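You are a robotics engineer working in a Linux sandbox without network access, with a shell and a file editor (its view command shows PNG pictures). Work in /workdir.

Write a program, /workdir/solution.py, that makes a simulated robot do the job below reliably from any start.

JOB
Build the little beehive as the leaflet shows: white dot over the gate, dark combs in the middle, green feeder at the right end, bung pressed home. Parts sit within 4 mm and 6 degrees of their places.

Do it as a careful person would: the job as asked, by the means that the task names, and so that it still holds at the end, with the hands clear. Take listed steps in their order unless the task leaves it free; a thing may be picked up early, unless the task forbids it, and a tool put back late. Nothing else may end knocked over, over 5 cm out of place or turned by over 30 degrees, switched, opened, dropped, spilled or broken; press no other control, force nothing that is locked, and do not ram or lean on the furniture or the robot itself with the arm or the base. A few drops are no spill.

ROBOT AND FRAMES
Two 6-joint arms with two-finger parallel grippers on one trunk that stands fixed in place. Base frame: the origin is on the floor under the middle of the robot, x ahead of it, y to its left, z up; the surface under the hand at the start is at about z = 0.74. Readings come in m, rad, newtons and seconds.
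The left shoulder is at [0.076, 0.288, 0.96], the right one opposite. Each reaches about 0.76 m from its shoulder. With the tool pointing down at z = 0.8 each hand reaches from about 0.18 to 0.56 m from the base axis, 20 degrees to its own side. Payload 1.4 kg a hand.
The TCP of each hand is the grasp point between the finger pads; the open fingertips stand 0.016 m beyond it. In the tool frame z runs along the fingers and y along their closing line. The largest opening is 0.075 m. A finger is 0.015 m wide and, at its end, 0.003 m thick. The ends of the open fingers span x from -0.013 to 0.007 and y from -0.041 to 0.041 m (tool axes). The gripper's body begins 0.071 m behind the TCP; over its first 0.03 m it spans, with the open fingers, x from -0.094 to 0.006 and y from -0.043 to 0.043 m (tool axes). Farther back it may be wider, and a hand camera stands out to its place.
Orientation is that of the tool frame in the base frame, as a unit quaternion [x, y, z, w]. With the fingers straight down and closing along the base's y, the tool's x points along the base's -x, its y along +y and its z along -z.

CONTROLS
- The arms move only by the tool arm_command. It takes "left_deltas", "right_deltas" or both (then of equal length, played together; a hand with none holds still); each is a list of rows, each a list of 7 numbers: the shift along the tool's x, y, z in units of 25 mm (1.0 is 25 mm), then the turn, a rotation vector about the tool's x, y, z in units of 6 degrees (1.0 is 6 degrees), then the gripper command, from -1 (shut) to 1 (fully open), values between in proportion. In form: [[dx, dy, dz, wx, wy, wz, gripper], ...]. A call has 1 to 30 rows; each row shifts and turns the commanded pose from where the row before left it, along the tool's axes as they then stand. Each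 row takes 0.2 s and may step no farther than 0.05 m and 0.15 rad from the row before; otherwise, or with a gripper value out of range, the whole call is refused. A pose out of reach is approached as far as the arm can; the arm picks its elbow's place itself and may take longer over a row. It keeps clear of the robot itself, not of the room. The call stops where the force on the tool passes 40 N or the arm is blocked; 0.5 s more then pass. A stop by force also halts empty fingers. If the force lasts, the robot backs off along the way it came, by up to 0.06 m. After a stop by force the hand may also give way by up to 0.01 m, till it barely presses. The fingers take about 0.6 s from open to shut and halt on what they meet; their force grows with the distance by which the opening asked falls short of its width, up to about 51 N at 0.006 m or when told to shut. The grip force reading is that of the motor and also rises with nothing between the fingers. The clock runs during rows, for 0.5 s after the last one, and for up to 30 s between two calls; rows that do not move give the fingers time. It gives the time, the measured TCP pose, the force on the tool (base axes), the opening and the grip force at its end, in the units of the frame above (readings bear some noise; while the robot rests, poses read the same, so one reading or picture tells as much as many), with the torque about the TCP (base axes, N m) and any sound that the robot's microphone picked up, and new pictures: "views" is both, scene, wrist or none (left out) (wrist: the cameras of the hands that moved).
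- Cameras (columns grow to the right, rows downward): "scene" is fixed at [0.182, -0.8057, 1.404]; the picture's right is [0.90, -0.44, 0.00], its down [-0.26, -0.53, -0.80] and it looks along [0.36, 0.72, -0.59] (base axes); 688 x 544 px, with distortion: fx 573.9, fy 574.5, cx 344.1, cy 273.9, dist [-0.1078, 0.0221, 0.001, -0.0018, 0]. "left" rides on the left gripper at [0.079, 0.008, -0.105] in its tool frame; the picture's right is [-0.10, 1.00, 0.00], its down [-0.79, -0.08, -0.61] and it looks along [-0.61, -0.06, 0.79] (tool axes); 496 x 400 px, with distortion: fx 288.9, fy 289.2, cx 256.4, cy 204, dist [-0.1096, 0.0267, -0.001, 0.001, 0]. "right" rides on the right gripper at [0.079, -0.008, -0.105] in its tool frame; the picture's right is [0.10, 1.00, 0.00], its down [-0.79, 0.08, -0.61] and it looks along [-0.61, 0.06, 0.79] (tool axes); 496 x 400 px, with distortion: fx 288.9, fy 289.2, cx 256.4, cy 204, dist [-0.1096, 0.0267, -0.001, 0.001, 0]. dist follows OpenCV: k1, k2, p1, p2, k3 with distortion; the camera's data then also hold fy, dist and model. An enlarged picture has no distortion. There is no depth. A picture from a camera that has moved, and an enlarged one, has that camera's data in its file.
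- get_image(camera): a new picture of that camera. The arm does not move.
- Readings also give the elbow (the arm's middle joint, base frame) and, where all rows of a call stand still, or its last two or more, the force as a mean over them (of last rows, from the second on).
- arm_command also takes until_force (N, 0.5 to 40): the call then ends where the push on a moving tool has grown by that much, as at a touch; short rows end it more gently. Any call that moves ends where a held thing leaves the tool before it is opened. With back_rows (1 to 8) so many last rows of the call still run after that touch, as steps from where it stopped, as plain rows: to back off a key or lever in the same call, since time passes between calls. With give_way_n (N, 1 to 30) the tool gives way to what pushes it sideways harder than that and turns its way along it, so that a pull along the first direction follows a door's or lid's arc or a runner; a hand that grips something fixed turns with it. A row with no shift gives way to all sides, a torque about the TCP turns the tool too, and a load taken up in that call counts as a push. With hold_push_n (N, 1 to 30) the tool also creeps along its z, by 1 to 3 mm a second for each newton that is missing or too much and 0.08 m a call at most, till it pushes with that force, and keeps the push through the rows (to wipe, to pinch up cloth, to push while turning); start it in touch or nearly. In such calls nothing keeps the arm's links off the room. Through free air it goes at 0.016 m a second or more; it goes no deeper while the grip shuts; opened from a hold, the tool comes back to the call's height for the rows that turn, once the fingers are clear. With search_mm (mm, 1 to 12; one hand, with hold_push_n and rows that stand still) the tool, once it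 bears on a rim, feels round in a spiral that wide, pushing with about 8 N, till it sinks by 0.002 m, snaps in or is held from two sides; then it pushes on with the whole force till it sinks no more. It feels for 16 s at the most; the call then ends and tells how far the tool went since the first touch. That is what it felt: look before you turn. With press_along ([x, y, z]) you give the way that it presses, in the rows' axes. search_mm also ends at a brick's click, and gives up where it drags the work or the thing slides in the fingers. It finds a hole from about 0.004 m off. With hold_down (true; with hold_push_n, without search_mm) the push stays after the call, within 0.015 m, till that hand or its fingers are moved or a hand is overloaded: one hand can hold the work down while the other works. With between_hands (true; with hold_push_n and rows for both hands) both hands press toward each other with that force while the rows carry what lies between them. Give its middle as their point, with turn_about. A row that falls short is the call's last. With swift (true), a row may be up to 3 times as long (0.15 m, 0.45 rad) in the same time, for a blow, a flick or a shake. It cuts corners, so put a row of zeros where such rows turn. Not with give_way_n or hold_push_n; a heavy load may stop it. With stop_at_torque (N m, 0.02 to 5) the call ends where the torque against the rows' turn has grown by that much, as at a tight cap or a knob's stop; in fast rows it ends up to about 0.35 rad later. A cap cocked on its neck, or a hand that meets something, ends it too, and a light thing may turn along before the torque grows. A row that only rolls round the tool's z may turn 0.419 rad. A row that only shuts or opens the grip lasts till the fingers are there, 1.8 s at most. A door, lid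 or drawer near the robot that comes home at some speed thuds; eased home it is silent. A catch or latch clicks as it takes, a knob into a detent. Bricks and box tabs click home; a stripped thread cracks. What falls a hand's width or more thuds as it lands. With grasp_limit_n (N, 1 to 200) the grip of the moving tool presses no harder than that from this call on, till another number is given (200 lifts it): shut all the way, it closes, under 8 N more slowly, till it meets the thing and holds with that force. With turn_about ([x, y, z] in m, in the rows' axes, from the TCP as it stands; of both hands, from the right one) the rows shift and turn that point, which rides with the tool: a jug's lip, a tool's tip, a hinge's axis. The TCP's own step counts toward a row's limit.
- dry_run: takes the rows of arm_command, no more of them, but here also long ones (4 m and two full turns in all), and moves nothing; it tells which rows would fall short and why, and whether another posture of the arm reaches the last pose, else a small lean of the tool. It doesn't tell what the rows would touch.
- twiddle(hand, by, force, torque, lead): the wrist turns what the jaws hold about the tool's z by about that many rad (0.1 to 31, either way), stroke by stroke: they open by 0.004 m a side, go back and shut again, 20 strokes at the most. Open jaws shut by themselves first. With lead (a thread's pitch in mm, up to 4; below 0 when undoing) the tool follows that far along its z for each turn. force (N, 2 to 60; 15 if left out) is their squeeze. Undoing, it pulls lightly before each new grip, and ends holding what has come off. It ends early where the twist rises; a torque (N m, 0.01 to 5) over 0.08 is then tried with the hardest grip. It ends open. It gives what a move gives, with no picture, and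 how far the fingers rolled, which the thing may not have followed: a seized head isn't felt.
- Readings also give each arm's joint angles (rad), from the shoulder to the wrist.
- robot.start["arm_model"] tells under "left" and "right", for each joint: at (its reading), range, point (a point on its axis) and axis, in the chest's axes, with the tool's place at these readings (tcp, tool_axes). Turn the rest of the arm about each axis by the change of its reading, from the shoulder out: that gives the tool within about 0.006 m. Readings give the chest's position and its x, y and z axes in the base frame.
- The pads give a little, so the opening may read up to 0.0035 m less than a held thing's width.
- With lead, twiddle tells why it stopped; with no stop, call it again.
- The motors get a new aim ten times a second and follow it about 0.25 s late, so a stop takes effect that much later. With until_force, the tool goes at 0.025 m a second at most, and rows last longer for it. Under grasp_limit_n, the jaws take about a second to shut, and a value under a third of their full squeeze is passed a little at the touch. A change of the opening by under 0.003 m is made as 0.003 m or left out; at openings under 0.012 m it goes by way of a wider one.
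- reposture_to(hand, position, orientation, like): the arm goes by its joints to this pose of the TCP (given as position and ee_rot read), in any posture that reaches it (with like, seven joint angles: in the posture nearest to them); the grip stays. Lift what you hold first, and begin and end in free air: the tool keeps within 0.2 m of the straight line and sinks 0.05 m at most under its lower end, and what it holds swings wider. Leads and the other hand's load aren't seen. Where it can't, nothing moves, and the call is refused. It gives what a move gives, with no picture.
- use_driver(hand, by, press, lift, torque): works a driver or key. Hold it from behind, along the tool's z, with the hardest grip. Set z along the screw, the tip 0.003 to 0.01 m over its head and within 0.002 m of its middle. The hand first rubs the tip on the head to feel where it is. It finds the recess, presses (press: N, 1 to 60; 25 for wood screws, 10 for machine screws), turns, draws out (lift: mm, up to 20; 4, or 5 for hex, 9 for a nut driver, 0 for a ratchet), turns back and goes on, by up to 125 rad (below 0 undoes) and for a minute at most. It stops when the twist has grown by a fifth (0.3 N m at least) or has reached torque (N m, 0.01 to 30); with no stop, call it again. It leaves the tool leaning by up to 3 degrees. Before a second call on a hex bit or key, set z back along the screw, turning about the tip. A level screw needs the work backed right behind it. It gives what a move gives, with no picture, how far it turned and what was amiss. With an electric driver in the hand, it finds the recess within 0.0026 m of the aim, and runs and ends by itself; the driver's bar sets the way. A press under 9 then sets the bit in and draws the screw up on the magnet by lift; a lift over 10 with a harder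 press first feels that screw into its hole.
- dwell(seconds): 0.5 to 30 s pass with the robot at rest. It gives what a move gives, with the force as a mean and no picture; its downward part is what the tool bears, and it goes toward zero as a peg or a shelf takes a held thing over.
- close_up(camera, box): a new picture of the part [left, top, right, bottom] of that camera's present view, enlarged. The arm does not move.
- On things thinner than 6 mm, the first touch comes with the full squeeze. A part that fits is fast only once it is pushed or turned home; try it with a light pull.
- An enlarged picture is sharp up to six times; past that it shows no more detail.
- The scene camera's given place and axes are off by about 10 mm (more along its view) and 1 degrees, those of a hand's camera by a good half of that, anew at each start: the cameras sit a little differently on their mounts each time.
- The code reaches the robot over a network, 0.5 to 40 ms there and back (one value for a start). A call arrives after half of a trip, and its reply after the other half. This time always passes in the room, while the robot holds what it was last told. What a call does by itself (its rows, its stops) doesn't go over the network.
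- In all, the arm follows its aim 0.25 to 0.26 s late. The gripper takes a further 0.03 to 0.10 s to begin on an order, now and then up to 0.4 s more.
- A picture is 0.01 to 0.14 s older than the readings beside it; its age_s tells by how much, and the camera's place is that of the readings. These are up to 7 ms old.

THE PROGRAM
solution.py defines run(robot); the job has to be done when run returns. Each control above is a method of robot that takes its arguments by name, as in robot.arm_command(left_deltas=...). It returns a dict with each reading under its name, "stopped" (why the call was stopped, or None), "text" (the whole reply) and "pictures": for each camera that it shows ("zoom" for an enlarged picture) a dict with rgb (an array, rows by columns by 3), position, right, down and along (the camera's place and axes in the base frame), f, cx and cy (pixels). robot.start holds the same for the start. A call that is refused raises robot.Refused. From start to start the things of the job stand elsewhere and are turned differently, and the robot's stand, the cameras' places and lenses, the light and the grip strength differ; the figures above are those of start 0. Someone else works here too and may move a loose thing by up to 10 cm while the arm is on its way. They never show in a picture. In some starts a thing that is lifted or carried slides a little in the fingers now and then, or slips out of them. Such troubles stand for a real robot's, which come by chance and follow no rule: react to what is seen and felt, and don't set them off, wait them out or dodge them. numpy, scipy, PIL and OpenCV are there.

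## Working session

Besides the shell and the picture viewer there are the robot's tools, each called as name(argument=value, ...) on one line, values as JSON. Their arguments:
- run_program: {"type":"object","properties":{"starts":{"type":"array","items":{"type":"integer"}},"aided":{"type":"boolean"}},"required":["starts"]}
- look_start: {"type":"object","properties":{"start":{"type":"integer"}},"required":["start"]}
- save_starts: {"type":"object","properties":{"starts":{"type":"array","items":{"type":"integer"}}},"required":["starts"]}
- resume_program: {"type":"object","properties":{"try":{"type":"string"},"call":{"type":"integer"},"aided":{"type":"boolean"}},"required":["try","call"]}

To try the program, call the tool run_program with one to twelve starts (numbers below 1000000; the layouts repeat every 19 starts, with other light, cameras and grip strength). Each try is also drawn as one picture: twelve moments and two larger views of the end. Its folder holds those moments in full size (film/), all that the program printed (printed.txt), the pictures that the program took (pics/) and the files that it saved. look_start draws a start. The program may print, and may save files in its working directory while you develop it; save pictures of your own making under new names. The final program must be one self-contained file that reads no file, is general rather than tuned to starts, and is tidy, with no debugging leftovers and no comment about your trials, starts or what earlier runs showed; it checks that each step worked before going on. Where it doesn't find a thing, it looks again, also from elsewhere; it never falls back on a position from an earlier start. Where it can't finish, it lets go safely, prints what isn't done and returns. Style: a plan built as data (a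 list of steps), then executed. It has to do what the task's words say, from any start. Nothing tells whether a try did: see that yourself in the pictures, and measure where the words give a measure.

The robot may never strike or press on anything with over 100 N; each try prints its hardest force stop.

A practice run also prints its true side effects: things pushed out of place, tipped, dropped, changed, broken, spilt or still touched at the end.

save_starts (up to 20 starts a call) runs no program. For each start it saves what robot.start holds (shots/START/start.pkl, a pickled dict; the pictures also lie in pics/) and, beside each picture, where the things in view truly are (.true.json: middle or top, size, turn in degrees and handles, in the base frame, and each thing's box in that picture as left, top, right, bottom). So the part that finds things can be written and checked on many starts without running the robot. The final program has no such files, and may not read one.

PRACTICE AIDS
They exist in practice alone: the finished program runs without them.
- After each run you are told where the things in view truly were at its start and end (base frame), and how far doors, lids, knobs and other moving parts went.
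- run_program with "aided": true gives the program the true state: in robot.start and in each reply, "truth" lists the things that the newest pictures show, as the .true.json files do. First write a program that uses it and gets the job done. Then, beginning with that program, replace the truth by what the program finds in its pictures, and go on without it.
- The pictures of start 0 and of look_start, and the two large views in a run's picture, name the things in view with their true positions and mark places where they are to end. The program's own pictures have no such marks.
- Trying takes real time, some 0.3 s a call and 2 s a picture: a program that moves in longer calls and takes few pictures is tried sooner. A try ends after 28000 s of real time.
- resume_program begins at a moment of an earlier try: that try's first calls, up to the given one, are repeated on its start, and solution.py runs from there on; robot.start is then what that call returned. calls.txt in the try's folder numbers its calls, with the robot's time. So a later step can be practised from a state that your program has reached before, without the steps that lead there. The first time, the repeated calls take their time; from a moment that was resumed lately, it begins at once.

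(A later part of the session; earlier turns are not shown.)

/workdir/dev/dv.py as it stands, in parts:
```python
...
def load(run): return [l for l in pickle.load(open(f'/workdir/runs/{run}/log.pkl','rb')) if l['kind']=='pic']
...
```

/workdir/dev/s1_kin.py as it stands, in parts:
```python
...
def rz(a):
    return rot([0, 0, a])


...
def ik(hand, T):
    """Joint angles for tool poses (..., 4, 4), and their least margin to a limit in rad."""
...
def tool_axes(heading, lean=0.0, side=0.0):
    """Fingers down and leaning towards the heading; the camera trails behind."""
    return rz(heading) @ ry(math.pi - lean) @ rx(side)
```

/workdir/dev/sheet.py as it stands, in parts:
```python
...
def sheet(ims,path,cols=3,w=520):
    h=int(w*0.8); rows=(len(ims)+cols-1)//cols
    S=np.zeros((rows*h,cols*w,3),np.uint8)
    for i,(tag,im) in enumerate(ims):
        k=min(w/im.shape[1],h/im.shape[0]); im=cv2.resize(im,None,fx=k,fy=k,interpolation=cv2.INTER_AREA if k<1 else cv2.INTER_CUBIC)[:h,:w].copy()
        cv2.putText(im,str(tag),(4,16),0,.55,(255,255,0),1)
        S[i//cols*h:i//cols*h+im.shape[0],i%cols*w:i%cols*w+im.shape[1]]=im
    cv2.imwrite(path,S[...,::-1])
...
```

```bash
cd /workdir; cat dev/xlib.py dev/dv.py dev/sheet.py; cat lay.py; python3 lay.py | head -80
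```

```text
# exploration helpers
from s1_kin import *
import pickle
CAMR={'left':rot([-0.4967,-0.5470,1.6010]),'right':rot([-0.5337,-0.4835,1.4148])}
CAMP={'left':np.array([0.0797,0.0083,-0.1046]),'right':np.array([0.0795,-0.0082,-0.1047])}
def meas(r,h): return pose(r[h+'_position'],Rotation.from_quat(r[h+'_ee_rot']).as_matrix())
class X:
    def __init__(s,robot):
        s.robot=robot; s.r=robot.start; s.log=[]
        s.cmd={h:fk(h,joints_of(h,s.r[h+'_joint angles'])) for h in SIDE}
        s.grip={h:s.r[h+'_finger_gap']/0.075*2-1 for h in SIDE}
    def q(s,h): return joints_of(h,s.r[h+'_joint angles'])
    def send(s,h,Ts,grip=None,**k):
        if grip is not None: s.grip[h]=grip
        rows=[]
        for T in Ts:
            D=inv(s.cmd[h])@T; s.cmd[h]=T
            rows.append([float(v) for v in np.r_[D[:3,3]/0.025,rotvec(D[:3,:3])/math.radians(6),np.clip(s.grip[h],-1,1)]])
        for i in range(0,len(rows),30):
            s.r=s.robot.arm_command(**{h+'_deltas':rows[i:i+30]},**k)
            if s.r['stopped']: print('STOP',s.r['stopped']); break
        s.log.append(dict(kind='move',hand=h,cmd=s.cmd[h].copy(),r={k:v for k,v in s.r.items() if k not in('pictures','text')}))
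        return s.r
    def goj(s,h,T,step=0.04,**k):
        q0=ik(h,s.cmd[h])[0]; q1,m=ik(h,T)
        if m<0: print('unreachable',m,np.round(q1,2)); return None
        n=1
        while True:
            Ts=[fk(h,q0+(q1-q0)*(i+1)/n) for i in range(n)]
            g=[gap(a,b) for a,b in zip([s.cmd[h]]+Ts,Ts)]
            if max(a for a,b in g)<step and max(b for a,b in g)<step*3.3: break
            n+=1
        return s.send(h,Ts,**k)
    def gol(s,h,T,step=0.02,**k):
        d,a=gap(s.cmd[h],T); n=max(1,int(np.ceil(max(d/step,a/(step*3)))))
        A=s.cmd[h].copy()
        return s.send(h,[blend(A,T,(i+1)/n) for i in range(n)],**k)
    def shot(s,cam,box=None,tag=''):
        r=s.robot.get_image(camera=cam) if box is None else s.robot.close_up(camera=cam,box=[int(b) for b in box])
        p=list(r['pictures'].values())[0]
        s.log.append(dict(kind='pic',cam=cam,pic=p,tag=tag,r={k:v for k,v in s.r.items() if k not in('pictures','text')},truth=r.get('truth'),cmd={h:s.cmd[h].copy() for h in SIDE}))
        return p
    def zoom(s,cam,pts,tag='',margin=1.15):
        if cam=='scene':
            p=s.robot.start['pictures']['scene']; C=pose(p['position'],np.c_[p['right'],p['down'],p['along']])
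        else:
            p=s.robot.start['pictures'][cam]; C=meas(s.r,cam)@pose(CAMP[cam],CAMR[cam])
        P=apply(inv(C),pts); uv=P[:,:2]/P[:,2:]; r2=(uv**2).sum(1,keepdims=True); uv=uv*(1+p['dist'][0]*r2+p['dist'][1]*r2**2)*p['f']+[p['cx'],p['cy']]
        c=(uv.max(0)+uv.min(0))/2; e=(uv.max(0)-uv.min(0))/2*margin+6
        H,W=p['rgb'].shape[:2]
        return s.shot(cam,[max(0,c[0]-e[0]),max(0,c[1]-e[1]),min(W,c[0]+e[0]),min(H,c[1]+e[1])],tag)
    def view(s,h,target,dist,lean,heading=None,off=0.3):
        target=np.asarray(target,float)
        if heading is None: heading=math.atan2(*(target-shoulder(h))[1::-1])
        R=tool_axes(heading,lean); d=R@CAMR[h]@unit([0,-off,1])
        return pose(target-dist*d-R@CAMP[h],R)
    def save(s): pickle.dump(s.log,open('log.pkl','wb'))
def corners(t):
    c=np.array([[i,j,k] for i in(-.5,.5) for j in(-.5,.5) for k in(-.5,.5)])*t['size']
    return apply(flat(*t['centre'],math.radians(t['yaw'])),c)
# offline helpers
from s3_see import *
import pickle, json, sys
from sheet import sheet
from xlib import CAMR,CAMP,meas
np.set_printoptions(precision=2,suppress=True,linewidth=170)
SH={'hive floor':floor_shape(),'hive box':box_shape(),'crown board':crown_shape(),'hive roof':roof_shape(),'cork bung':bung_shape(),'entrance gate':gate_shape(),'gate block':holder_shape(),'frame rack':rack_shape(),
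 'foundation frame':frame_shape(PINE,WAX,1),'comb frame':frame_shape(DARK,DARK,10),'frame feeder':frame_shape(GREEN,GREEN,11)}
FING=[finger_shape(-1),finger_shape(1)]; PALM=palm_shape()
def campose(p):
    R=np.c_[p['right'],p['down'],p['along']]; u,_,v=np.linalg.svd(R); return pose(p['position'],u@v)
def truebodies(truth):
    return [Body(t['name'],SH[t['name']],flat(*t['centre'][:2],t['foot_top_z'][0],math.radians(t['yaw']))) for t in truth if t['name'] in SH]
def handbodies(h,r):
    hand=Body(h,PALM,meas(r,h)); g=r[h+'_finger_gap']
    f=[Body('f',FING[k],pose((0,s*g/2,0)),hand) for k,s in enumerate((-1,1))]
    return hand,f,Body('cam',None,pose(CAMP[h],CAMR[h]),hand)
def overlay(v,E,k=2,sig=1.5,rad=11):
    im=cv2.resize(v.rgb,None,fx=k,fy=k,interpolation=cv2.INTER_CUBIC)
    for e in E:
        if e.view is not v: continue
        uv=v.project(apply(e.body.T,e.points))[0]
        w=e.pull(sig)[1] if hasattr(e,'score') else np.ones(e.count)
        for (u,vv),ww in zip(uv,w): cv2.circle(im,(int(((u+.5)*k-.5)*8),int(((vv+.5)*k-.5)*8)),rad,(0,220,0) if ww>.5 else (255,0,255),-1,cv2.LINE_AA,3)
    return im
def load(run): return [l for l in pickle.load(open(f'/workdir/runs/{run}/log.pkl','rb')) if l['kind']=='pic']
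def start(s):
    st=pickle.load(open(f'/workdir/shots/{s}/start.pkl','rb')); d={}
    for c in ['scene','left','right']:
        for t in json.load(open(f'/workdir/shots/{s}/pics/000_{c}.true.json'))['things']: d[t['name'],tuple(t['centre'])]=t
    return st,list(d.values())
def coarse(fit,cam,span):
    v=fit.views[0]; fit.collect(span,10)
    g=np.arange(-span,span+1,2.); D=np.stack(np.meshgrid(g,g),-1).reshape(-1,2)
    sc=sum((e.score[None]*np.exp(-.5*((e.place[None]-(D@e.normal.T)[:,:,None])/3)**2)).max(2).sum(1) for e in fit.edges)
    d=D[np.argmax(sc)]/v.f; C=v.camera.T; C2=pose(C[:3,3],C[:3,:3]@rot([d[1],-d[0],0]))
    cam.T=C2@inv(C)@cam.T
import pickle,sys,cv2,numpy as np
def sheet(ims,path,cols=3,w=520):
    h=int(w*0.8); rows=(len(ims)+cols-1)//cols
    S=np.zeros((rows*h,cols*w,3),np.uint8)
    for i,(tag,im) in enumerate(ims):
        k=min(w/im.shape[1],h/im.shape[0]); im=cv2.resize(im,None,fx=k,fy=k,interpolation=cv2.INTER_AREA if k<1 else cv2.INTER_CUBIC)[:h,:w].copy()
        cv2.putText(im,str(tag),(4,16),0,.55,(255,255,0),1)
        S[i//cols*h:i//cols*h+im.shape[0],i%cols*w:i%cols*w+im.shape[1]]=im
    cv2.imwrite(path,S[...,::-1])
if __name__=='__main__':
    L=[l for l in pickle.load(open(sys.argv[1]+'/log.pkl','rb')) if l['kind']=='pic']
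    idx=eval(sys.argv[2]); 
    sheet([(f"{i} {L[i]['cam']} {L[i]['tag']}",L[i]['pic']['rgb']) for i in idx if i<len(L)],'/tmp/s.png',int(sys.argv[3]) if len(sys.argv)>3 else 3,int(sys.argv[4]) if len(sys.argv)>4 else 520)
    print(len(L))
import json,glob,pickle
import numpy as np
from PIL import Image
for s in range(19):
    d={}
    allt=[]
    for c in ['scene','left','right']:
        for t in json.load(open(f'shots/{s}/pics/000_{c}.true.json'))['things']:
            key=(t['name'],tuple(t['centre']))
            d[key]=t
    st=pickle.load(open(f'shots/{s}/start.pkl','rb'))
    print('---',s, st['left_position'], st['right_position'], st['chest position'], np.round(st['pictures']['scene']['position'],3))
    fr=[]
    for (n,c),t in sorted(d.items()):
        if 'frame' in n and 'rack' not in n:
            fr.append((c[1],n[:2] if 'feeder' not in n else 'FE'))
            continue
        print('   %-14s'%n,c,t['yaw'], t['size'] if s<2 else '', end=';')
    print('\n  ',[f[1] for f in sorted(fr)])
ims=[Image.open(f'shots/{s}/pics/000_scene.png').resize((458,362)) for s in range(19)]
for k in range(2):
    W=Image.new('RGB',(458*4,362*3))
    for i,im in enumerate(ims[k*12:k*12+12]): W.paste(im,((i%4)*458,(i//4)*362))
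    W.save(f'/tmp/all{k}.png')
--- 0 [0.3235, 0.0801, 0.9585] [0.3339, -0.2091, 0.9793] [0.0, 0.0001, 0.9603] [ 0.182 -0.806  1.404]
   cork bung      (0.41, -0.062, 0.755) -102.0 [0.038, 0.038, 0.03];   crown board    (0.431, 0.3, 0.752) -94.0 [0.236, 0.146, 0.024];   entrance gate  (0.429, 0.048, 0.765) -120.0 [0.07, 0.008, 0.038];   frame rack     (0.407, -0.295, 0.789) -92.0 [0.266, 0.14, 0.098];   gate block     (0.429, 0.048, 0.748) -120.0 [0.08, 0.044, 0.016];   hive box       (0.709, 0.323, 0.795) -7.0 [0.236, 0.146, 0.11];   hive floor     (0.608, 0.014, 0.758) -86.0 [0.262, 0.206, 0.036];   hive roof      (0.608, -0.347, 0.785) -82.0 [0.261, 0.171, 0.09];
   ['co', 'fo', 'fo', 'FE', 'co', 'fo']
--- 1 [0.2673, 0.055, 0.9598] [0.3271, -0.2195, 0.9937] [0.0, 0.0001, 0.96] [ 0.063 -0.781  1.422]
   cork bung      (0.353, -0.035, 0.755) 42.0 [0.038, 0.038, 0.03];   crown board    (0.396, 0.323, 0.752) -88.0 [0.236, 0.146, 0.024];   entrance gate  (0.359, 0.118, 0.765) -87.0 [0.07, 0.008, 0.038];   frame rack     (0.365, -0.305, 0.789) -88.0 [0.266, 0.14, 0.098];   gate block     (0.359, 0.118, 0.748) -87.0 [0.08, 0.044, 0.016];   hive box       (0.586, 0.338, 0.795) 88.0 [0.236, 0.146, 0.11];   hive floor     (0.567, -0.016, 0.758) 9.0 [0.262, 0.206, 0.036];   hive roof      (0.582, -0.344, 0.785) -79.0 [0.261, 0.171, 0.09];
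   ['co', 'fo', 'fo', 'FE', 'co', 'fo']
--- 2 [0.3073, 0.1227, 0.9566] [0.3414, -0.1959, 0.9579] [-0.0001, -0.0001, 0.96] [ 0.006 -0.904  1.714]
   cork bung      (0.368, -0.006, 0.755) -134.0 ;   crown board    (0.471, 0.355, 0.752) -98.0 ;   entrance gate  (0.412, 0.152, 0.765) -94.0 ;   frame rack     (0.403, -0.27, 0.789) -91.0 ;   gate block     (0.412, 0.152, 0.748) -94.0 ;   hive box       (0.713, 0.446, 0.795) -137.0 ;   hive floor     (0.616, 0.057, 0.758) -80.0 ;   hive roof      (0.619, -0.284, 0.785) -94.0 ;
   ['co', 'fo', 'fo', 'FE', 'co', 'fo']
--- 3 [0.3178, 0.1027, 0.9583] [0.3545, -0.1704, 0.9587] [-0.0001, 0.0, 0.96] [ 0.039 -1.068  2.197]
   cork bung      (0.402, -0.002, 0.755) -118.0 ;   crown board    (0.505, 0.386, 0.752) -103.0 ;   entrance gate  (0.479, 0.104, 0.765) -86.0 ;   frame rack     (0.45, -0.233, 0.789) -90.0 ;   gate block     (0.479, 0.104, 0.748) -86.0 ;   hive box       (0.699, 0.39, 0.795) 89.0 ;   hive floor     (0.652, 0.007, 0.758) -95.0 ;   hive roof      (0.819, -0.305, 0.785) -2.0 ;
   ['co', 'fo', 'fo', 'FE', 'co', 'fo']
--- 4 [0.2986, 0.146, 0.9807] [0.2561, -0.4672, 0.9566] [0.0002, -0.0001, 0.9601] [ 0.387 -0.619  1.686]
   cork bung      (0.437, -0.005, 0.755) 174.0 ;   crown board    (0.471, 0.385, 0.752) -80.0 ;   entrance gate  (0.472, 0.191, 0.765) -118.0 ;   frame rack     (0.457, -0.236, 0.789) -93.0 ;   gate block     (0.472, 0.191, 0.748) -118.0 ;   hive box       (0.7, 0.332, 0.795) 70.0 ;   hive floor     (0.67, 0.003, 0.758) 98.0 ;   hive roof      (0.702, -0.339, 0.785) 90.0 ;
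   ['co', 'fo', 'fo', 'FE', 'co', 'fo']
--- 5 [0.3019, 0.1424, 0.9573] [0.3022, -0.1365, 1.0127] [-0.0001, -0.0, 0.9601] [ 0.131 -0.754  1.591]
   cork bung      (0.431, -0.026, 0.755) -151.0 ;   crown board    (0.415, 0.339, 0.752) -94.0 ;   entrance gate  (0.426, 0.059, 0.765) -83.0 ;   frame rack     (0.411, -0.252, 0.789) -96.0 ;   gate block     (0.426, 0.059, 0.748) -83.0 ;   hive box       (0.61, 0.371, 0.795) -83.0 ;   hive floor     (0.615, 0.051, 0.758) -88.0 ;   hive roof      (0.657, -0.375, 0.785) 124.0 ;
   ['co', 'fo', 'fo', 'FE', 'co', 'fo']
--- 6 [0.3042, 0.132, 1.0136] [0.3009, -0.1407, 1.005] [0.0, -0.0001, 0.96] [-0.003 -0.624  1.421]
   cork bung      (0.42, -0.023, 0.755) -63.0 ;   crown board    (0.462, 0.406, 0.752) -82.0 ;   entrance gate  (0.446, 0.116, 0.765) -87.0 ;   frame rack     (0.403, -0.262, 0.789) -90.0 ;   gate block     (0.446, 0.116, 0.748) -87.0 ;   hive box       (0.707, 0.457, 0.795) 13.0 ;   hive floor     (0.616, 0.041, 0.758) -83.0 ;   hive roof      (0.6, -0.269, 0.785) -79.0 ;
   ['co', 'fo', 'fo', 'FE', 'co', 'fo']
--- 7 [0.3121, 0.2442, 0.9923] [0.3015, -0.3988, 0.9558] [0.0, -0.0, 0.96] [ 0.164 -0.448  1.69 ]
   cork bung      (0.391, 0.064, 0.755) 34.0 ;   crown board    (0.464, 0.574, 0.752) -107.0 ;   entrance gate  (0.379, 0.235, 0.765) -93.0 ;   frame rack     (0.438, -0.119, 0.789) -87.0 ;   gate block     (0.379, 0.235, 0.748) -93.0 ;   hive box       (0.669, 0.513, 0.795) -94.0 ;   hive floor     (0.581, 0.208, 0.758) -84.0 ;   hive roof      (0.654, -0.131, 0.785) 103.0 ;
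   ['co', 'fo', 'fo', 'FE', 'co', 'fo']
--- 8 [0.3104, 0.1289, 0.9893] [0.2565, -0.4717, 0.9966] [0.0001, -0.0002, 0.96] [ 0.157 -0.689  2.029]
   cork bung      (0.478, -0.085, 0.755) 69.0 ;   crown board    (0.528, 0.34, 0.752) -90.0 ;   entrance gate  (0.48, 0.104, 0.765) -88.0 ;   frame rack     (0.521, -0.292, 0.789) -93.0 ;   gate block     (0.48, 0.104, 0.748) -88.0 ;   hive box       (0.737, 0.383, 0.795) 59.0 ;   hive floor     (0.664, 0.054, 0.758) -88.0 ;   hive roof      (0.785, -0.306, 0.785) 175.0 ;
   ['co', 'fo', 'fo', 'FE', 'co', 'fo']
--- 9 [0.3058, 0.1348, 0.9583] [0.3041, -0.1324, 0.9585] [-0.0, 0.0001, 0.9602] [-0.011  0.787  1.606]
   cork bung      (0.365, 0.043, 0.755) -30.0 ;   crown board    (0.362, 0.379, 0.752) -88.0 ;   entrance gate  (0.378, 0.164, 0.765) -89.0 ;   frame rack     (0.382, -0.202, 0.789) -86.0 ;   gate block     (0.378, 0.164, 0.748) -89.0 ;   hive box       (0.641, 0.508, 0.795) -140.0 ;   hive floor     (0.539, 0.1, 0.758) -85.0 ;   hive roof      (0.652, -0.267, 0.785) 7.0 ;
   ['co', 'fo', 'fo', 'FE', 'co', 'fo']
--- 10 [0.3324, 0.3266, 0.9579] [0.2983, -0.3994, 0.9557] [0.0, 0.0001, 0.9601] [ 0.121 -0.406  1.728]
   cork bung      (0.394, 0.049, 0.755) 107.0 ;   crown board    (0.375, 0.568, 0.752) -96.0 ;   entrance gate  (0.341, 0.191, 0.765) -104.0 ;   frame rack     (0.367, -0.137, 0.789) -96.0 ;   gate block     (0.341, 0.191, 0.748) -104.0 ;   hive box       (0.605, 0.484, 0.795) -88.0 ;   hive floor     (0.558, 0.176, 0.758) -94.0 ;   hive roof      (0.591, -0.151, 0.785) -99.0 ;
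   ['co', 'fo', 'fo', 'FE', 'co', 'fo']
--- 11 [0.2649, 0.0588, 0.9879] [0.2805, -0.1794, 1.0222] [0.0002, 0.0001, 0.9601] [-0.199 -1.234  1.932]
   cork bung      (0.297, -0.013, 0.755) 93.0 ;   crown board    (0.363, 0.295, 0.752) -94.0 ;   entrance gate  (0.382, -0.042, 0.765) -91.0 ;   frame rack     (0.373, -0.302, 0.789) -92.0 ;   gate block     (0.382, -0.042, 0.748) -91.0 ;   hive box       (0.599, 0.364, 0.795) 15.0 ;   hive floor     (0.55, 0.019, 0.758) -89.0 ;   hive roof      (0.607, -0.288, 0.785) -78.0 ;
   ['co', 'fo', 'fo', 'FE', 'co', 'fo']
--- 12 [0.3135, 0.107, 0.9599] [0.2433, -0.487, 0.958] [-0.0, -0.0, 0.9601] [ 0.272 -0.569  1.796]
   cork bung      (0.424, -0.147, 0.755) 13.0 ;   crown board    (0.473, 0.335, 0.752) -84.0 ;   entrance gate  (0.478, -0.002, 0.765) -72.0 ;   frame rack     (0.48, -0.324, 0.789) -92.0 ;   gate block     (0.478, -0.002, 0.748) -72.0 ;   hive box       (0.688, 0.391, 0.795) -110.0 ;   hive floor     (0.657, 0.002, 0.758) 87.0 ;   hive roof      (0.737, -0.389, 0.785) -57.0 ;
   ['co', 'fo', 'fo', 'FE', 'co', 'fo']
--- 13 [0.266, 0.0597, 0.9608] [0.3385, -0.1992, 0.9592] [0.0, -0.0, 0.96] [ 0.087 -0.664  1.697]
   cork bung      (0.372, -0.096, 0.755) -130.0 ;   crown board    (0.46, 0.356, 0.752) -122.0 ;   entrance gate  (0.392, 0.012, 0.765) -62.0 ;   frame rack     (0.426, -0.338, 0.789) -94.0 ;   gate block     (0.392, 0.012, 0.748) -62.0 ;   hive box       (0.714, 0.358, 0.795) -103.0 ;   hive floor     (0.6, -0.007, 0.758) -16.0 ;   hive roof      (0.711, -0.42, 0.785) -124.0 ;
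   ['co', 'fo', 'fo', 'FE', 'co', 'fo']
--- 14 [0.308, 0.1232, 0.9589] [0.2907, -0.1617, 1.0087] [-0.0, -0.0, 0.96] [ 0.003 -0.939  1.672]
   cork bung      (0.299, 0.032, 0.755) -84.0 ;   crown board    (0.41, 0.417, 0.752) 81.0 ;   entrance gate  (0.374, 0.077, 0.765) -97.0 ;   frame rack     (0.378, -0.287, 0.789) -86.0 ;   gate block     (0.374, 0.077, 0.748) -97.0 ;   hive box       (0.611, 0.351, 0.795) -92.0 ;   hive floor     (0.547, 0.054, 0.758) -86.0 ;   hive roof      (0.57, -0.274, 0.785) -89.0 ;
   ['co', 'fo', 'fo', 'FE', 'co', 'fo']
--- 15 [0.3084, 0.128, 0.9864] [0.2575, -0.4702, 0.9569] [-0.0001, -0.0001, 0.9599] [ 0.234 -0.6    1.632]
   cork bung      (0.465, -0.111, 0.755) -37.0 ;   crown board    (0.466, 0.406, 0.752) -89.0 ;   entrance gate  (0.364, 0.097, 0.765) -73.0 ;   frame rack     (0.466, -0.302, 0.789) -95.0 ;   gate block     (0.364, 0.097, 0.748) -73.0 ;   hive box       (0.658, 0.345, 0.795) -84.0 ;   hive floor     (0.601, 0.065, 0.758) 167.0 ;   hive roof      (0.665, -0.24, 0.785) -86.0 ;
   ['co', 'fo', 'fo', 'FE', 'co', 'fo']
--- 16 [0.3473, 0.1867, 0.9594] [0.2702, -0.4552, 1.0022] [-0.0, 0.0, 0.9601] [ 0.284 -0.627  1.69 ]
   cork bung      (0.5, 0.025, 0.755) 134.0 ;   crown board    (0.512, 0.395, 0.752) -91.0 ;   entrance gate  (0.533, 0.147, 0.765) -95.0 ;   frame rack     (0.52, -0.245, 0.789) -98.0 ;   gate block     (0.533, 0.147, 0.748) -95.0 ;   hive box       (0.723, 0.486, 0.795) 74.0 ;   hive floor     (0.697, 0.105, 0.758) -96.0 ;   hive roof      (0.748, -0.342, 0.785) -84.0 ;
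   ['co', 'fo', 'fo', 'FE', 'co', 'fo']
--- 17 [0.2646, 0.0703, 0.9861] [0.2453, -0.4853, 1.0214] [0.0, -0.0, 0.9601] [ 0.466 -0.718  1.628]
   cork bung      (0.432, 0.002, 0.755) -114.0 ;   crown board    (0.463, 0.312, 0.752) -91.0 ;   entrance gate  (0.486, 0.107, 0.765) -54.0 ;   frame rack     (0.468, -0.313, 0.789) -87.0 ;   gate block     (0.486, 0.107, 0.748) -54.0 ;   hive box       (0.708, 0.371, 0.795) 11.0 ;   hive floor     (0.674, 0.001, 0.758) 85.0 ;   hive roof      (0.701, -0.337, 0.785) -100.0 ;
   ['co', 'fo', 'fo', 'FE', 'co', 'fo']
--- 18 [0.2643, 0.0596, 0.9615] [0.2453, -0.4859, 0.9575] [0.0002, 0.0002, 0.9601] [ 0.361 -0.713  1.608]
   cork bung      (0.42, -0.118, 0.755) 88.0 ;   crown board    (0.504, 0.35, 0.752) -84.0 ;   entrance gate  (0.433, -0.015, 0.765) -98.0 ;   frame rack     (0.446, -0.31, 0.789) -90.0 ;   gate block     (0.433, -0.015, 0.748) -98.0 ;   hive box       (0.755, 0.321, 0.795) -175.0 ;   hive floor     (0.647, -0.008, 0.758) 167.0 ;   hive roof      (0.642, -0.39, 0.785) -85.0 ;
   ['co', 'fo', 'fo', 'FE', 'co', 'fo']
```

View /workdir/start0/pics/000_scene.png

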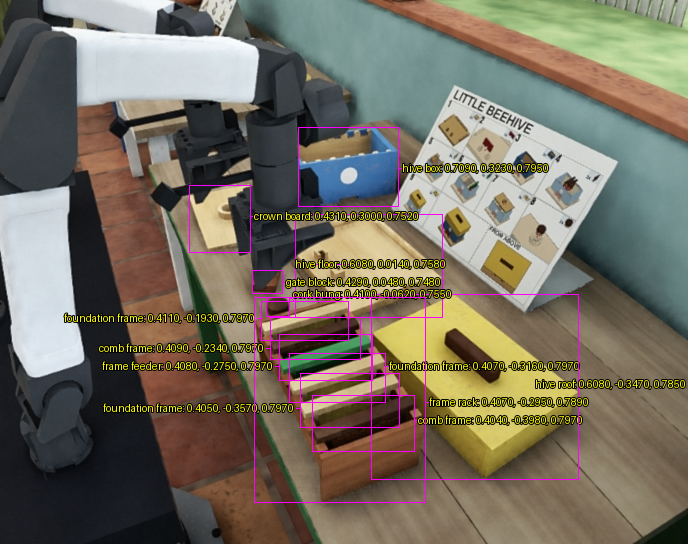

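```bash
cd /workdir; ls runs; for r in runs/*; do echo $r; ls $r | head -20; done; python3 - <<'E'
import pickle,glob
for r in sorted(glob.glob('runs/*/log.pkl')):
    L=[l for l in pickle.load(open(r,'rb')) if l['kind']=='pic']
    print(r,[(i,l['cam'],l['tag']) for i,l in enumerate(L)][:40])
E
ls pics runs/002*/pics | head -40
```

```text
002_start0
003_start0
004_start10
005_start10
006_start1
006_start11
runs/002_start0
calls.txt
film
film.png
pics
printed.txt
solution.py
z0.png
z1.png
z2.png
z3.png
z4.png
runs/003_start0
calls.txt
film
film.png
pics
printed.txt
solution.py
runs/004_start10
calls.txt
film
film.png
log.pkl
pics
printed.txt
solution.py
runs/005_start10
calls.txt
film
film.png
log.pkl
pics
printed.txt
solution.py
runs/006_start1
calls.txt
film
film.png
log.pkl
pics
printed.txt
solution.py
runs/006_start11
calls.txt
film
film.png
log.pkl
pics
printed.txt
solution.py
runs/004_start10/log.pkl [(0, 'scene', 'hive floor'), (1, 'scene', 'hive box'), (2, 'scene', 'crown board'), (3, 'scene', 'gate block'), (4, 'scene', 'cork bung'), (5, 'scene', 'frame rack'), (6, 'scene', 'hive roof'), (7, 'left', 'gate block'), (8, 'left', 'gate block'), (9, 'left', 'gate block'), (10, 'left', 'gate block'), (11, 'left', 'hive floor'), (12, 'left', 'hive floor'), (13, 'left', 'hive floor'), (14, 'left', 'hive floor'), (15, 'left', 'hive floor'), (16, 'left', 'hive floor'), (17, 'left', 'hive box'), (18, 'left', 'hive box'), (19, 'left', 'hive box'), (20, 'left', 'hive box'), (21, 'left', 'hive box'), (22, 'left', 'hive box'), (23, 'left', 'crown board'), (24, 'left', 'crown board'), (25, 'left', 'crown board'), (26, 'left', 'crown board'), (27, 'right', 'cork bung'), (28, 'right', 'cork bung'), (29, 'right', 'cork bung'), (30, 'right', 'cork bung'), (31, 'right', 'frame rack'),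 (32, 'right', 'frame rack'), (33, 'right', 'frame rack'), (34, 'right', 'frame rack'), (35, 'right', 'hive roof'), (36, 'right', 'hive roof'), (37, 'right', 'hive roof'), (38, 'right', 'hive roof')]
runs/005_start10/log.pkl [(0, 'scene', 'posts'), (1, 'scene', 'corner'), (2, 'scene', 'teeth'), (3, 'scene', 'rack'), (4, 'left', 'hive floor'), (5, 'left', 'hive floor'), (6, 'left', 'hive floor'), (7, 'left', 'hive floor'), (8, 'left', 'hive floor'), (9, 'left', 'hive floor'), (10, 'left', 'hive floor'), (11, 'left', 'hive floor'), (12, 'left', 'hive box'), (13, 'left', 'hive box'), (14, 'left', 'hive box'), (15, 'left', 'hive box'), (16, 'left', 'crown board'), (17, 'left', 'crown board'), (18, 'left', 'cork bung'), (19, 'left', 'cork bung'), (20, 'left', 'frame rack'), (21, 'left', 'frame rack'), (22, 'right', 'frame rack'), (23, 'right', 'frame rack'), (24, 'right', 'frame rack'), (25, 'right', 'frame rack'), (26, 'left', 'gap 0.0750'), (27, 'right', 'gap 0.0750'), (28, 'left', 'gap 0.0491'), (29, 'right', 'gap 0.0491'), (30, 'left', 'gap 0.0231'), (31, 'right', 'gap 0.0231'), (32, 'left', 'gap 0.0000'), (33, 'right', 'gap 0.0000')]
runs/006_start1/log.pkl [(0, 'left', '0+'), (1, 'left', '0-'), (2, 'left', '1+'), (3, 'left', '1-'), (4, 'left', '2+'), (5, 'left', '2-'), (6, 'left', '3+'), (7, 'left', '3-'), (8, 'left', '4+'), (9, 'left', '4-'), (10, 'left', '5+'), (11, 'left', '5-'), (12, 'left', 'rand'), (13, 'left', 'rand'), (14, 'left', 'rand'), (15, 'left', 'rand'), (16, 'left', 'rand'), (17, 'left', 'rand'), (18, 'left', 'rand'), (19, 'left', 'rand'), (20, 'left', 'rand'), (21, 'left', 'rand'), (22, 'left', 'rand'), (23, 'left', 'rand'), (24, 'left', 'rand'), (25, 'left', 'rand'), (26, 'left', 'rand'), (27, 'left', 'rand'), (28, 'left', 'rand'), (29, 'left', 'rand'),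 (30, 'left', 'rand'), (31, 'left', 'rand'), (32, 'left', 'rand'), (33, 'left', 'rand')]
runs/006_start11/log.pkl [(0, 'left', '0+'), (1, 'left', '0-'), (2, 'left', '1+'), (3, 'left', '1-'), (4, 'left', '2+'), (5, 'left', '2-'), (6, 'left', '3+'), (7, 'left', '3-'), (8, 'left', '4+'), (9, 'left', '4-'), (10, 'left', '5+'), (11, 'left', '5-'), (12, 'left', 'rand'), (13, 'left', 'rand'), (14, 'left', 'rand'), (15, 'left', 'rand'), (16, 'left', 'rand'), (17, 'left', 'rand'), (18, 'left', 'rand'), (19, 'left', 'rand'), (20, 'left', 'rand'), (21, 'left', 'rand'), (22, 'left', 'rand'), (23, 'left', 'rand'), (24, 'left', 'rand'), (25, 'left', 'rand'), (26, 'left', 'rand'), (27, 'left', 'rand'), (28, 'left', 'rand'), (29, 'left', 'rand'), (30, 'left', 'rand'), (31, 'left', 'rand'), (32, 'left', 'rand'), (33, 'left', 'rand')]
pics:

runs/002_start0/pics:
000_left.json
000_left.png
000_right.json
000_right.png
000_scene.json
000_scene.png
001_zoom.json
001_zoom.png
002_zoom.json
002_zoom.png
003_zoom.json
003_zoom.png
004_zoom.json
004_zoom.png
005_zoom.json
005_zoom.png
```

```bash
cd /workdir; python3 - <<'E'
import sys; sys.path.insert(0,'dev')
from sheet import sheet
import cv2
ims=[(i,cv2.imread(f'runs/002_start0/pics/00{i}_zoom.png')[...,::-1]) for i in range(1,6)]
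sheet(ims,'/tmp/s.png',3,640)
E
cat runs/002_start0/printed.txt | head -30; cat shots/0/pics/000_scene.true.json | head -c 2500
```

```text
stopped None
text time_s: 0.0
left_position: [0.3235, 0.0801, 0.9585]
left_ee_rot: [0.006, 1.0, 0.003, 0.002]
left_wrist_force: [0.1, 0.4, -0.1]
left_torque: [-0.01, -0.01, -0.02]
left_finger_gap: 0.075
left_gripper_force: 0.0
left_joint angles: [0.625, 0.414, 0.0, 1.408, 1.319, 1.578, 0.613]
left_elbow: [0.1619, 0.226, 1.2018]
right_position: [0.3339, -0.2091, 0.9793]
right_ee_rot: [-0.004, 1.0, 0.005, -0.003]
right_wrist_force: [0.8, -1.1, -0.5]
right_torque: [0.0, -0.02, -0.03]
right_finger_gap: 0.075
right_gripper_force: 0.1
right_joint angles: [0.274, 0.225, 0.0, 1.578, 1.34, 1.56, 0.269]
right_elbow: [0.1359, -0.2792, 1.217]
chest position: [0.0, 0.0001, 0.9603]
chest axes: [[1.0, 0.0, 0.0], [0.0, 1.0, 0.0], [0.0, 0.0, 1.0]]
time_s 0.0
left_position [0.3235, 0.0801, 0.9585]
left_ee_rot [0.006, 1.0, 0.003, 0.002]
left_wrist_force [0.1, 0.4, -0.1]
left_torque [-0.01, -0.01, -0.02]
left_finger_gap 0.075
left_gripper_force 0.0
left_joint angles [0.625, 0.414, 0.0, 1.408, 1.319, 1.578, 0.613]
left_elbow [0.1619, 0.226, 1.2018]
right_position [0.3339, -0.2091, 0.9793]
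{"time_s": 0.0, "things": [{"name": "hive floor", "centre": [0.608, 0.014, 0.758], "size": [0.262, 0.206, 0.036], "yaw": -86.0, "tilt": 0, "foot_top_z": [0.74, 0.776], "box": [295, 214, 442, 317]}, {"name": "entrance gate", "centre": [0.429, 0.048, 0.765], "size": [0.07, 0.008, 0.038], "yaw": -120.0, "tilt": 0, "foot_top_z": [0.746, 0.784]}, {"name": "hive box", "centre": [0.709, 0.323, 0.795], "size": [0.236, 0.146, 0.11], "yaw": -7.0, "tilt": 0, "foot_top_z": [0.74, 0.85], "box": [298, 127, 398, 206]}, {"name": "foundation frame", "centre": [0.411, -0.193, 0.797], "size": [0.018, 0.132, 0.097], "yaw": -92.0, "tilt": 0, "foot_top_z": [0.749, 0.846], "box": [261, 301, 348, 340]}, {"name": "foundation frame", "centre": [0.407, -0.316, 0.797], "size": [0.018, 0.132, 0.097], "yaw": -92.0, "tilt": 0, "foot_top_z": [0.749, 0.846], "box": [289, 353, 385, 402]}, {"name": "comb frame", "centre": [0.409, -0.234, 0.797], "size": [0.02, 0.132, 0.097], "yaw": -92.0, "tilt": 0, "foot_top_z": [0.749, 0.846], "box": [270, 317, 360, 359]}, {"name": "comb frame", "centre": [0.404, -0.398, 0.797], "size": [0.02, 0.132, 0.097], "yaw": -92.0, "tilt": 0, "foot_top_z": [0.749, 0.846], "box": [312, 395, 414, 451]}, {"name": "foundation frame", "centre": [0.405, -0.357, 0.797], "size": [0.018, 0.132, 0.097], "yaw": -92.0, "tilt": 0, "foot_top_z": [0.749, 0.846], "box": [300, 373, 399, 427]}, {"name": "frame feeder", "centre": [0.408, -0.275, 0.797], "size": [0.022, 0.132, 0.097], "yaw": -92.0, "tilt": 0, "foot_top_z": [0.749, 0.846], "box": [279, 334, 372, 380]}, {"name": "crown board", "centre": [0.431, 0.3, 0.752], "size": [0.236, 0.146, 0.024], "yaw": -94.0, "tilt": 0, "foot_top_z": [0.74, 0.764], "box": [189, 185, 250, 252]}, {"name": "hive roof", "centre": [0.608, -0.347, 0.785], "size": [0.261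, 0.171, 0.09], "yaw": -82.0, "tilt": 0, "foot_top_z": [0.74, 0.83], "box": [371, 294, 578, 479]}, {"name": "cork bung", "centre": [0.41, -0.062, 0.755], "size": [0.038, 0.038, 0.03], "yaw": -102.0, "tilt": 0, "foot_top_z": [0.74, 0.77], "box": [266, 297, 289, 316]}, {"name": "frame rack", "centre": [0.407, -0.295, 0.789], "size": [0.266, 0.14, 0.098], "yaw": -92.0, "tilt": 0, "foot_top_z": [0.74, 0.838], "box": [254, 297, 425, 502]}, {"name": "gate block", "centre": [0.429, 0.048, 0.748], "size": [0.08, 0.044, 0.016], "yaw": -120.0, "tilt": 0, "foot_top_z": [0.74, 0.756], "box": [252, 270, 282, 293]}]}
```

View /tmp/s.png

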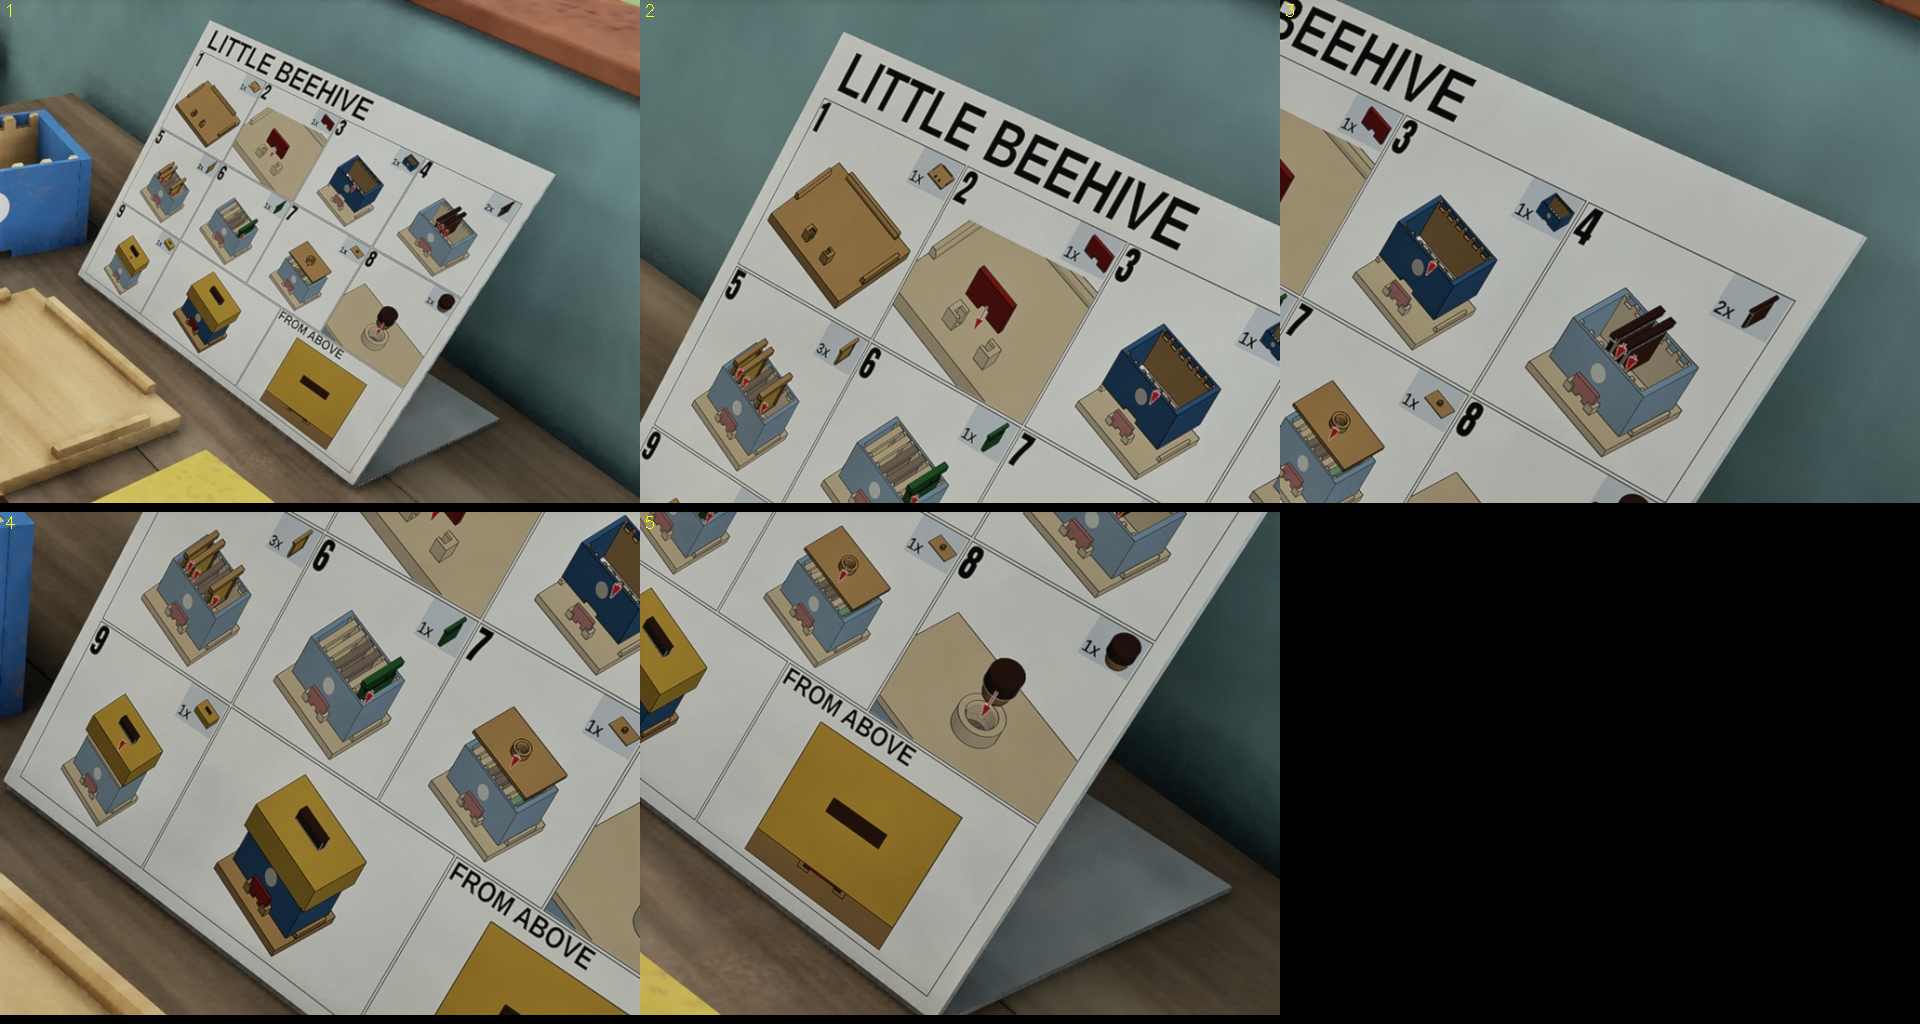

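```bash
cd /workdir/dev; cat > /tmp/r.py <<'E'
import sys; sys.path.insert(0,'/workdir/dev')
from s1_kin import *
rs=np.arange(0.2,0.85,0.005)
def rng(z,head,lean,m=0.06,R=None):
    T=np.tile(np.eye(4),(len(rs),1,1)); T[:,:3,:3]=tool_axes(math.radians(head),math.radians(lean)) if R is None else R; T[:,0,3]=0.06+rs; T[:,1,3]=-0.3; T[:,2,3]=z
    ok=ik('right',T)[1]>m
    return '%.2f-%.2f'%(rs[ok].min(),rs[ok].max()) if ok.any() else '    -    '
for z in (0.77,0.83,0.90,0.98):
    print('z',z,' lean:',*['%9d'%l for l in range(0,91,10)])
    for head in (0,20,30,40,50,60,70,80,90,105):
        print('   head %3d  '%head,*[rng(z,head,l) for l in range(0,91,10)])
print('roll 90')
for z in (0.77,0.83,0.90,0.98):
    print(z,*[rng(z,0,0,R=tool_axes(0,math.radians(l))@rz(math.pi/2)) for l in range(0,91,10)])
E
python3 /tmp/r.py
```

```text
z 0.77  lean:         0        10        20        30        40        50        60        70        80        90
   head   0   0.20-0.49 0.20-0.53 0.20-0.57 0.21-0.62 0.25-0.66 0.29-0.69 0.32-0.72 0.42-0.74 0.52-0.75 0.60-0.75
   head  20   0.20-0.49 0.20-0.53 0.20-0.57 0.20-0.61 0.24-0.65 0.28-0.68 0.30-0.71 0.39-0.73 0.49-0.74 0.58-0.74
   head  30   0.20-0.49 0.20-0.53 0.20-0.57 0.20-0.60 0.23-0.64 0.26-0.67 0.29-0.70 0.34-0.72 0.46-0.73 0.57-0.73
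   head  40   0.20-0.50 0.20-0.53 0.20-0.56 0.20-0.60 0.21-0.63 0.23-0.66 0.25-0.68 0.26-0.70 0.20-0.71 0.54-0.71
   head  50   0.20-0.50 0.20-0.53 0.20-0.56 0.20-0.59 0.20-0.61 0.20-0.63 0.20-0.66 0.20-0.67 0.23-0.69 0.52-0.68
   head  60   0.20-0.51 0.20-0.53 0.20-0.55 0.20-0.57 0.20-0.59 0.20-0.61 0.20-0.62 0.23-0.64 0.28-0.66 0.49-0.65
   head  70   0.20-0.52 0.20-0.53 0.20-0.55 0.20-0.56 0.20-0.57 0.20-0.58 0.22-0.58 0.29-0.59 0.38-0.60     -    
   head  80   0.20-0.52 0.20-0.53 0.20-0.54 0.20-0.54 0.20-0.54 0.22-0.54 0.31-0.54 0.43-0.52     -         -    
   head  90   0.20-0.53 0.20-0.53 0.20-0.53 0.20-0.53 0.21-0.52 0.34-0.51     -         -         -         -    
   head 105   0.20-0.54 0.20-0.53 0.20-0.52 0.37-0.50     -         -         -         -         -         -    
z 0.83  lean:         0        10        20        30        40        50        60        70        80        90
   head   0   0.20-0.48 0.20-0.52 0.20-0.56 0.20-0.61 0.22-0.65 0.28-0.69 0.32-0.72 0.35-0.75 0.46-0.76 0.56-0.77
   head  20   0.20-0.48 0.20-0.52 0.20-0.56 0.20-0.60 0.21-0.64 0.26-0.68 0.30-0.71 0.33-0.74 0.44-0.75 0.55-0.76
   head  30   0.20-0.48 0.20-0.52 0.20-0.56 0.20-0.60 0.20-0.63 0.24-0.67 0.28-0.70 0.31-0.72 0.40-0.74 0.53-0.74
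   head  40   0.20-0.49 0.20-0.52 0.20-0.55 0.20-0.59 0.20-0.62 0.20-0.65 0.23-0.68 0.27-0.70 0.20-0.72 0.51-0.72
   head  50   0.20-0.49 0.20-0.52 0.20-0.55 0.20-0.58 0.20-0.60 0.20-0.63 0.20-0.65 0.20-0.68 0.23-0.69 0.48-0.70
   head  60   0.20-0.50 0.20-0.52 0.20-0.54 0.20-0.56 0.20-0.58 0.20-0.60 0.20-0.62 0.23-0.64 0.28-0.66 0.45-0.67
   head  70   0.20-0.51 0.20-0.52 0.20-0.54 0.20-0.55 0.20-0.56 0.20-0.57 0.22-0.58 0.29-0.59 0.38-0.60     -    
   head  80   0.20-0.51 0.20-0.52 0.20-0.53 0.20-0.53 0.20-0.54 0.22-0.54 0.31-0.53 0.43-0.51     -         -    
   head  90   0.20-0.52 0.20-0.52 0.20-0.52 0.20-0.52 0.21-0.51 0.34-0.49     -         -         -         -    
   head 105   0.20-0.53 0.20-0.52 0.20-0.50 0.37-0.48     -         -         -         -         -         -    
z 0.9  lean:         0        10        20        30        40        50        60        70        80        90
   head   0   0.20-0.45 0.20-0.50 0.20-0.54 0.20-0.59 0.20-0.63 0.20-0.68 0.26-0.71 0.33-0.74 0.36-0.76 0.49-0.78
   head  20   0.20-0.45 0.20-0.50 0.20-0.54 0.20-0.58 0.20-0.63 0.20-0.67 0.22-0.70 0.31-0.73 0.34-0.75 0.48-0.76
   head  30   0.20-0.45 0.20-0.50 0.20-0.54 0.20-0.58 0.20-0.62 0.20-0.65 0.20-0.69 0.27-0.72 0.32-0.74 0.46-0.75
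   head  40   0.20-0.46 0.20-0.50 0.20-0.53 0.20-0.57 0.20-0.60 0.20-0.64 0.20-0.67 0.20-0.70 0.20-0.72 0.43-0.73
   head  50   0.20-0.46 0.20-0.50 0.20-0.53 0.20-0.56 0.20-0.58 0.20-0.61 0.20-0.64 0.20-0.67 0.23-0.69 0.41-0.70
   head  60   0.20-0.47 0.20-0.50 0.20-0.52 0.20-0.54 0.20-0.56 0.20-0.59 0.20-0.61 0.23-0.63 0.28-0.66 0.40-0.68
   head  70   0.20-0.47 0.20-0.49 0.20-0.51 0.20-0.53 0.20-0.54 0.20-0.55 0.22-0.56 0.29-0.58 0.38-0.60     -    
   head  80   0.20-0.48 0.20-0.49 0.20-0.50 0.20-0.51 0.20-0.51 0.22-0.51 0.31-0.50 0.43-0.45     -         -    
   head  90   0.20-0.49 0.20-0.49 0.20-0.48 0.20-0.48 0.21-0.46 0.34-0.43     -         -         -         -    
   head 105   0.20-0.50 0.20-0.48 0.20-0.46 0.37-0.42     -         -         -         -         -         -    
z 0.98  lean:         0        10        20        30        40        50        60        70        80        90
   head   0   0.20-0.37 0.20-0.45 0.20-0.51 0.20-0.55 0.20-0.60 0.20-0.65 0.20-0.69 0.20-0.73 0.29-0.75 0.36-0.77
   head  20   0.20-0.37 0.20-0.44 0.20-0.50 0.20-0.55 0.20-0.59 0.20-0.64 0.20-0.68 0.20-0.71 0.20-0.74 0.34-0.76
   head  30   0.20-0.37 0.20-0.44 0.20-0.50 0.20-0.54 0.20-0.58 0.20-0.62 0.20-0.66 0.20-0.70 0.20-0.73 0.31-0.74
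   head  40   0.20-0.37 0.20-0.44 0.20-0.49 0.20-0.53 0.20-0.57 0.20-0.61 0.20-0.64 0.20-0.68 0.20-0.71 0.28-0.72
   head  50   0.20-0.38 0.20-0.44 0.20-0.48 0.20-0.52 0.20-0.55 0.20-0.58 0.20-0.62 0.20-0.65 0.23-0.68 0.30-0.70
   head  60   0.20-0.39 0.20-0.43 0.20-0.47 0.20-0.50 0.20-0.53 0.20-0.55 0.20-0.58 0.23-0.61 0.28-0.64 0.40-0.67
   head  70   0.20-0.39 0.20-0.42 0.20-0.45 0.20-0.47 0.20-0.49 0.20-0.51 0.23-0.53 0.29-0.55 0.38-0.57     -    
   head  80   0.20-0.40 0.20-0.41 0.20-0.42 0.20-0.43 0.20-0.43 0.25-0.42     -         -         -         -    
   head  90   0.20-0.41 0.20-0.40 0.20-0.39 0.20-0.37     -         -         -         -         -         -    
   head 105   0.20-0.42 0.20-0.38 0.21-0.32     -         -         -         -         -         -         -    
roll 90
0.77 0.20-0.53 0.20-0.57 0.20-0.61 0.25-0.65 0.28-0.69 0.31-0.72 0.37-0.74 0.46-0.75 0.54-0.75 0.61-0.74
0.83 0.20-0.52 0.20-0.56 0.20-0.61 0.21-0.65 0.27-0.69 0.31-0.72 0.34-0.74 0.41-0.76 0.51-0.76 0.59-0.76
0.9 0.20-0.49 0.20-0.54 0.20-0.59 0.20-0.63 0.20-0.67 0.26-0.71 0.32-0.74 0.35-0.76 0.43-0.77 0.54-0.77
0.98 0.20-0.41 0.20-0.49 0.20-0.55 0.20-0.60 0.20-0.65 0.20-0.69 0.20-0.72 0.20-0.75 0.35-0.77 0.40-0.77
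```

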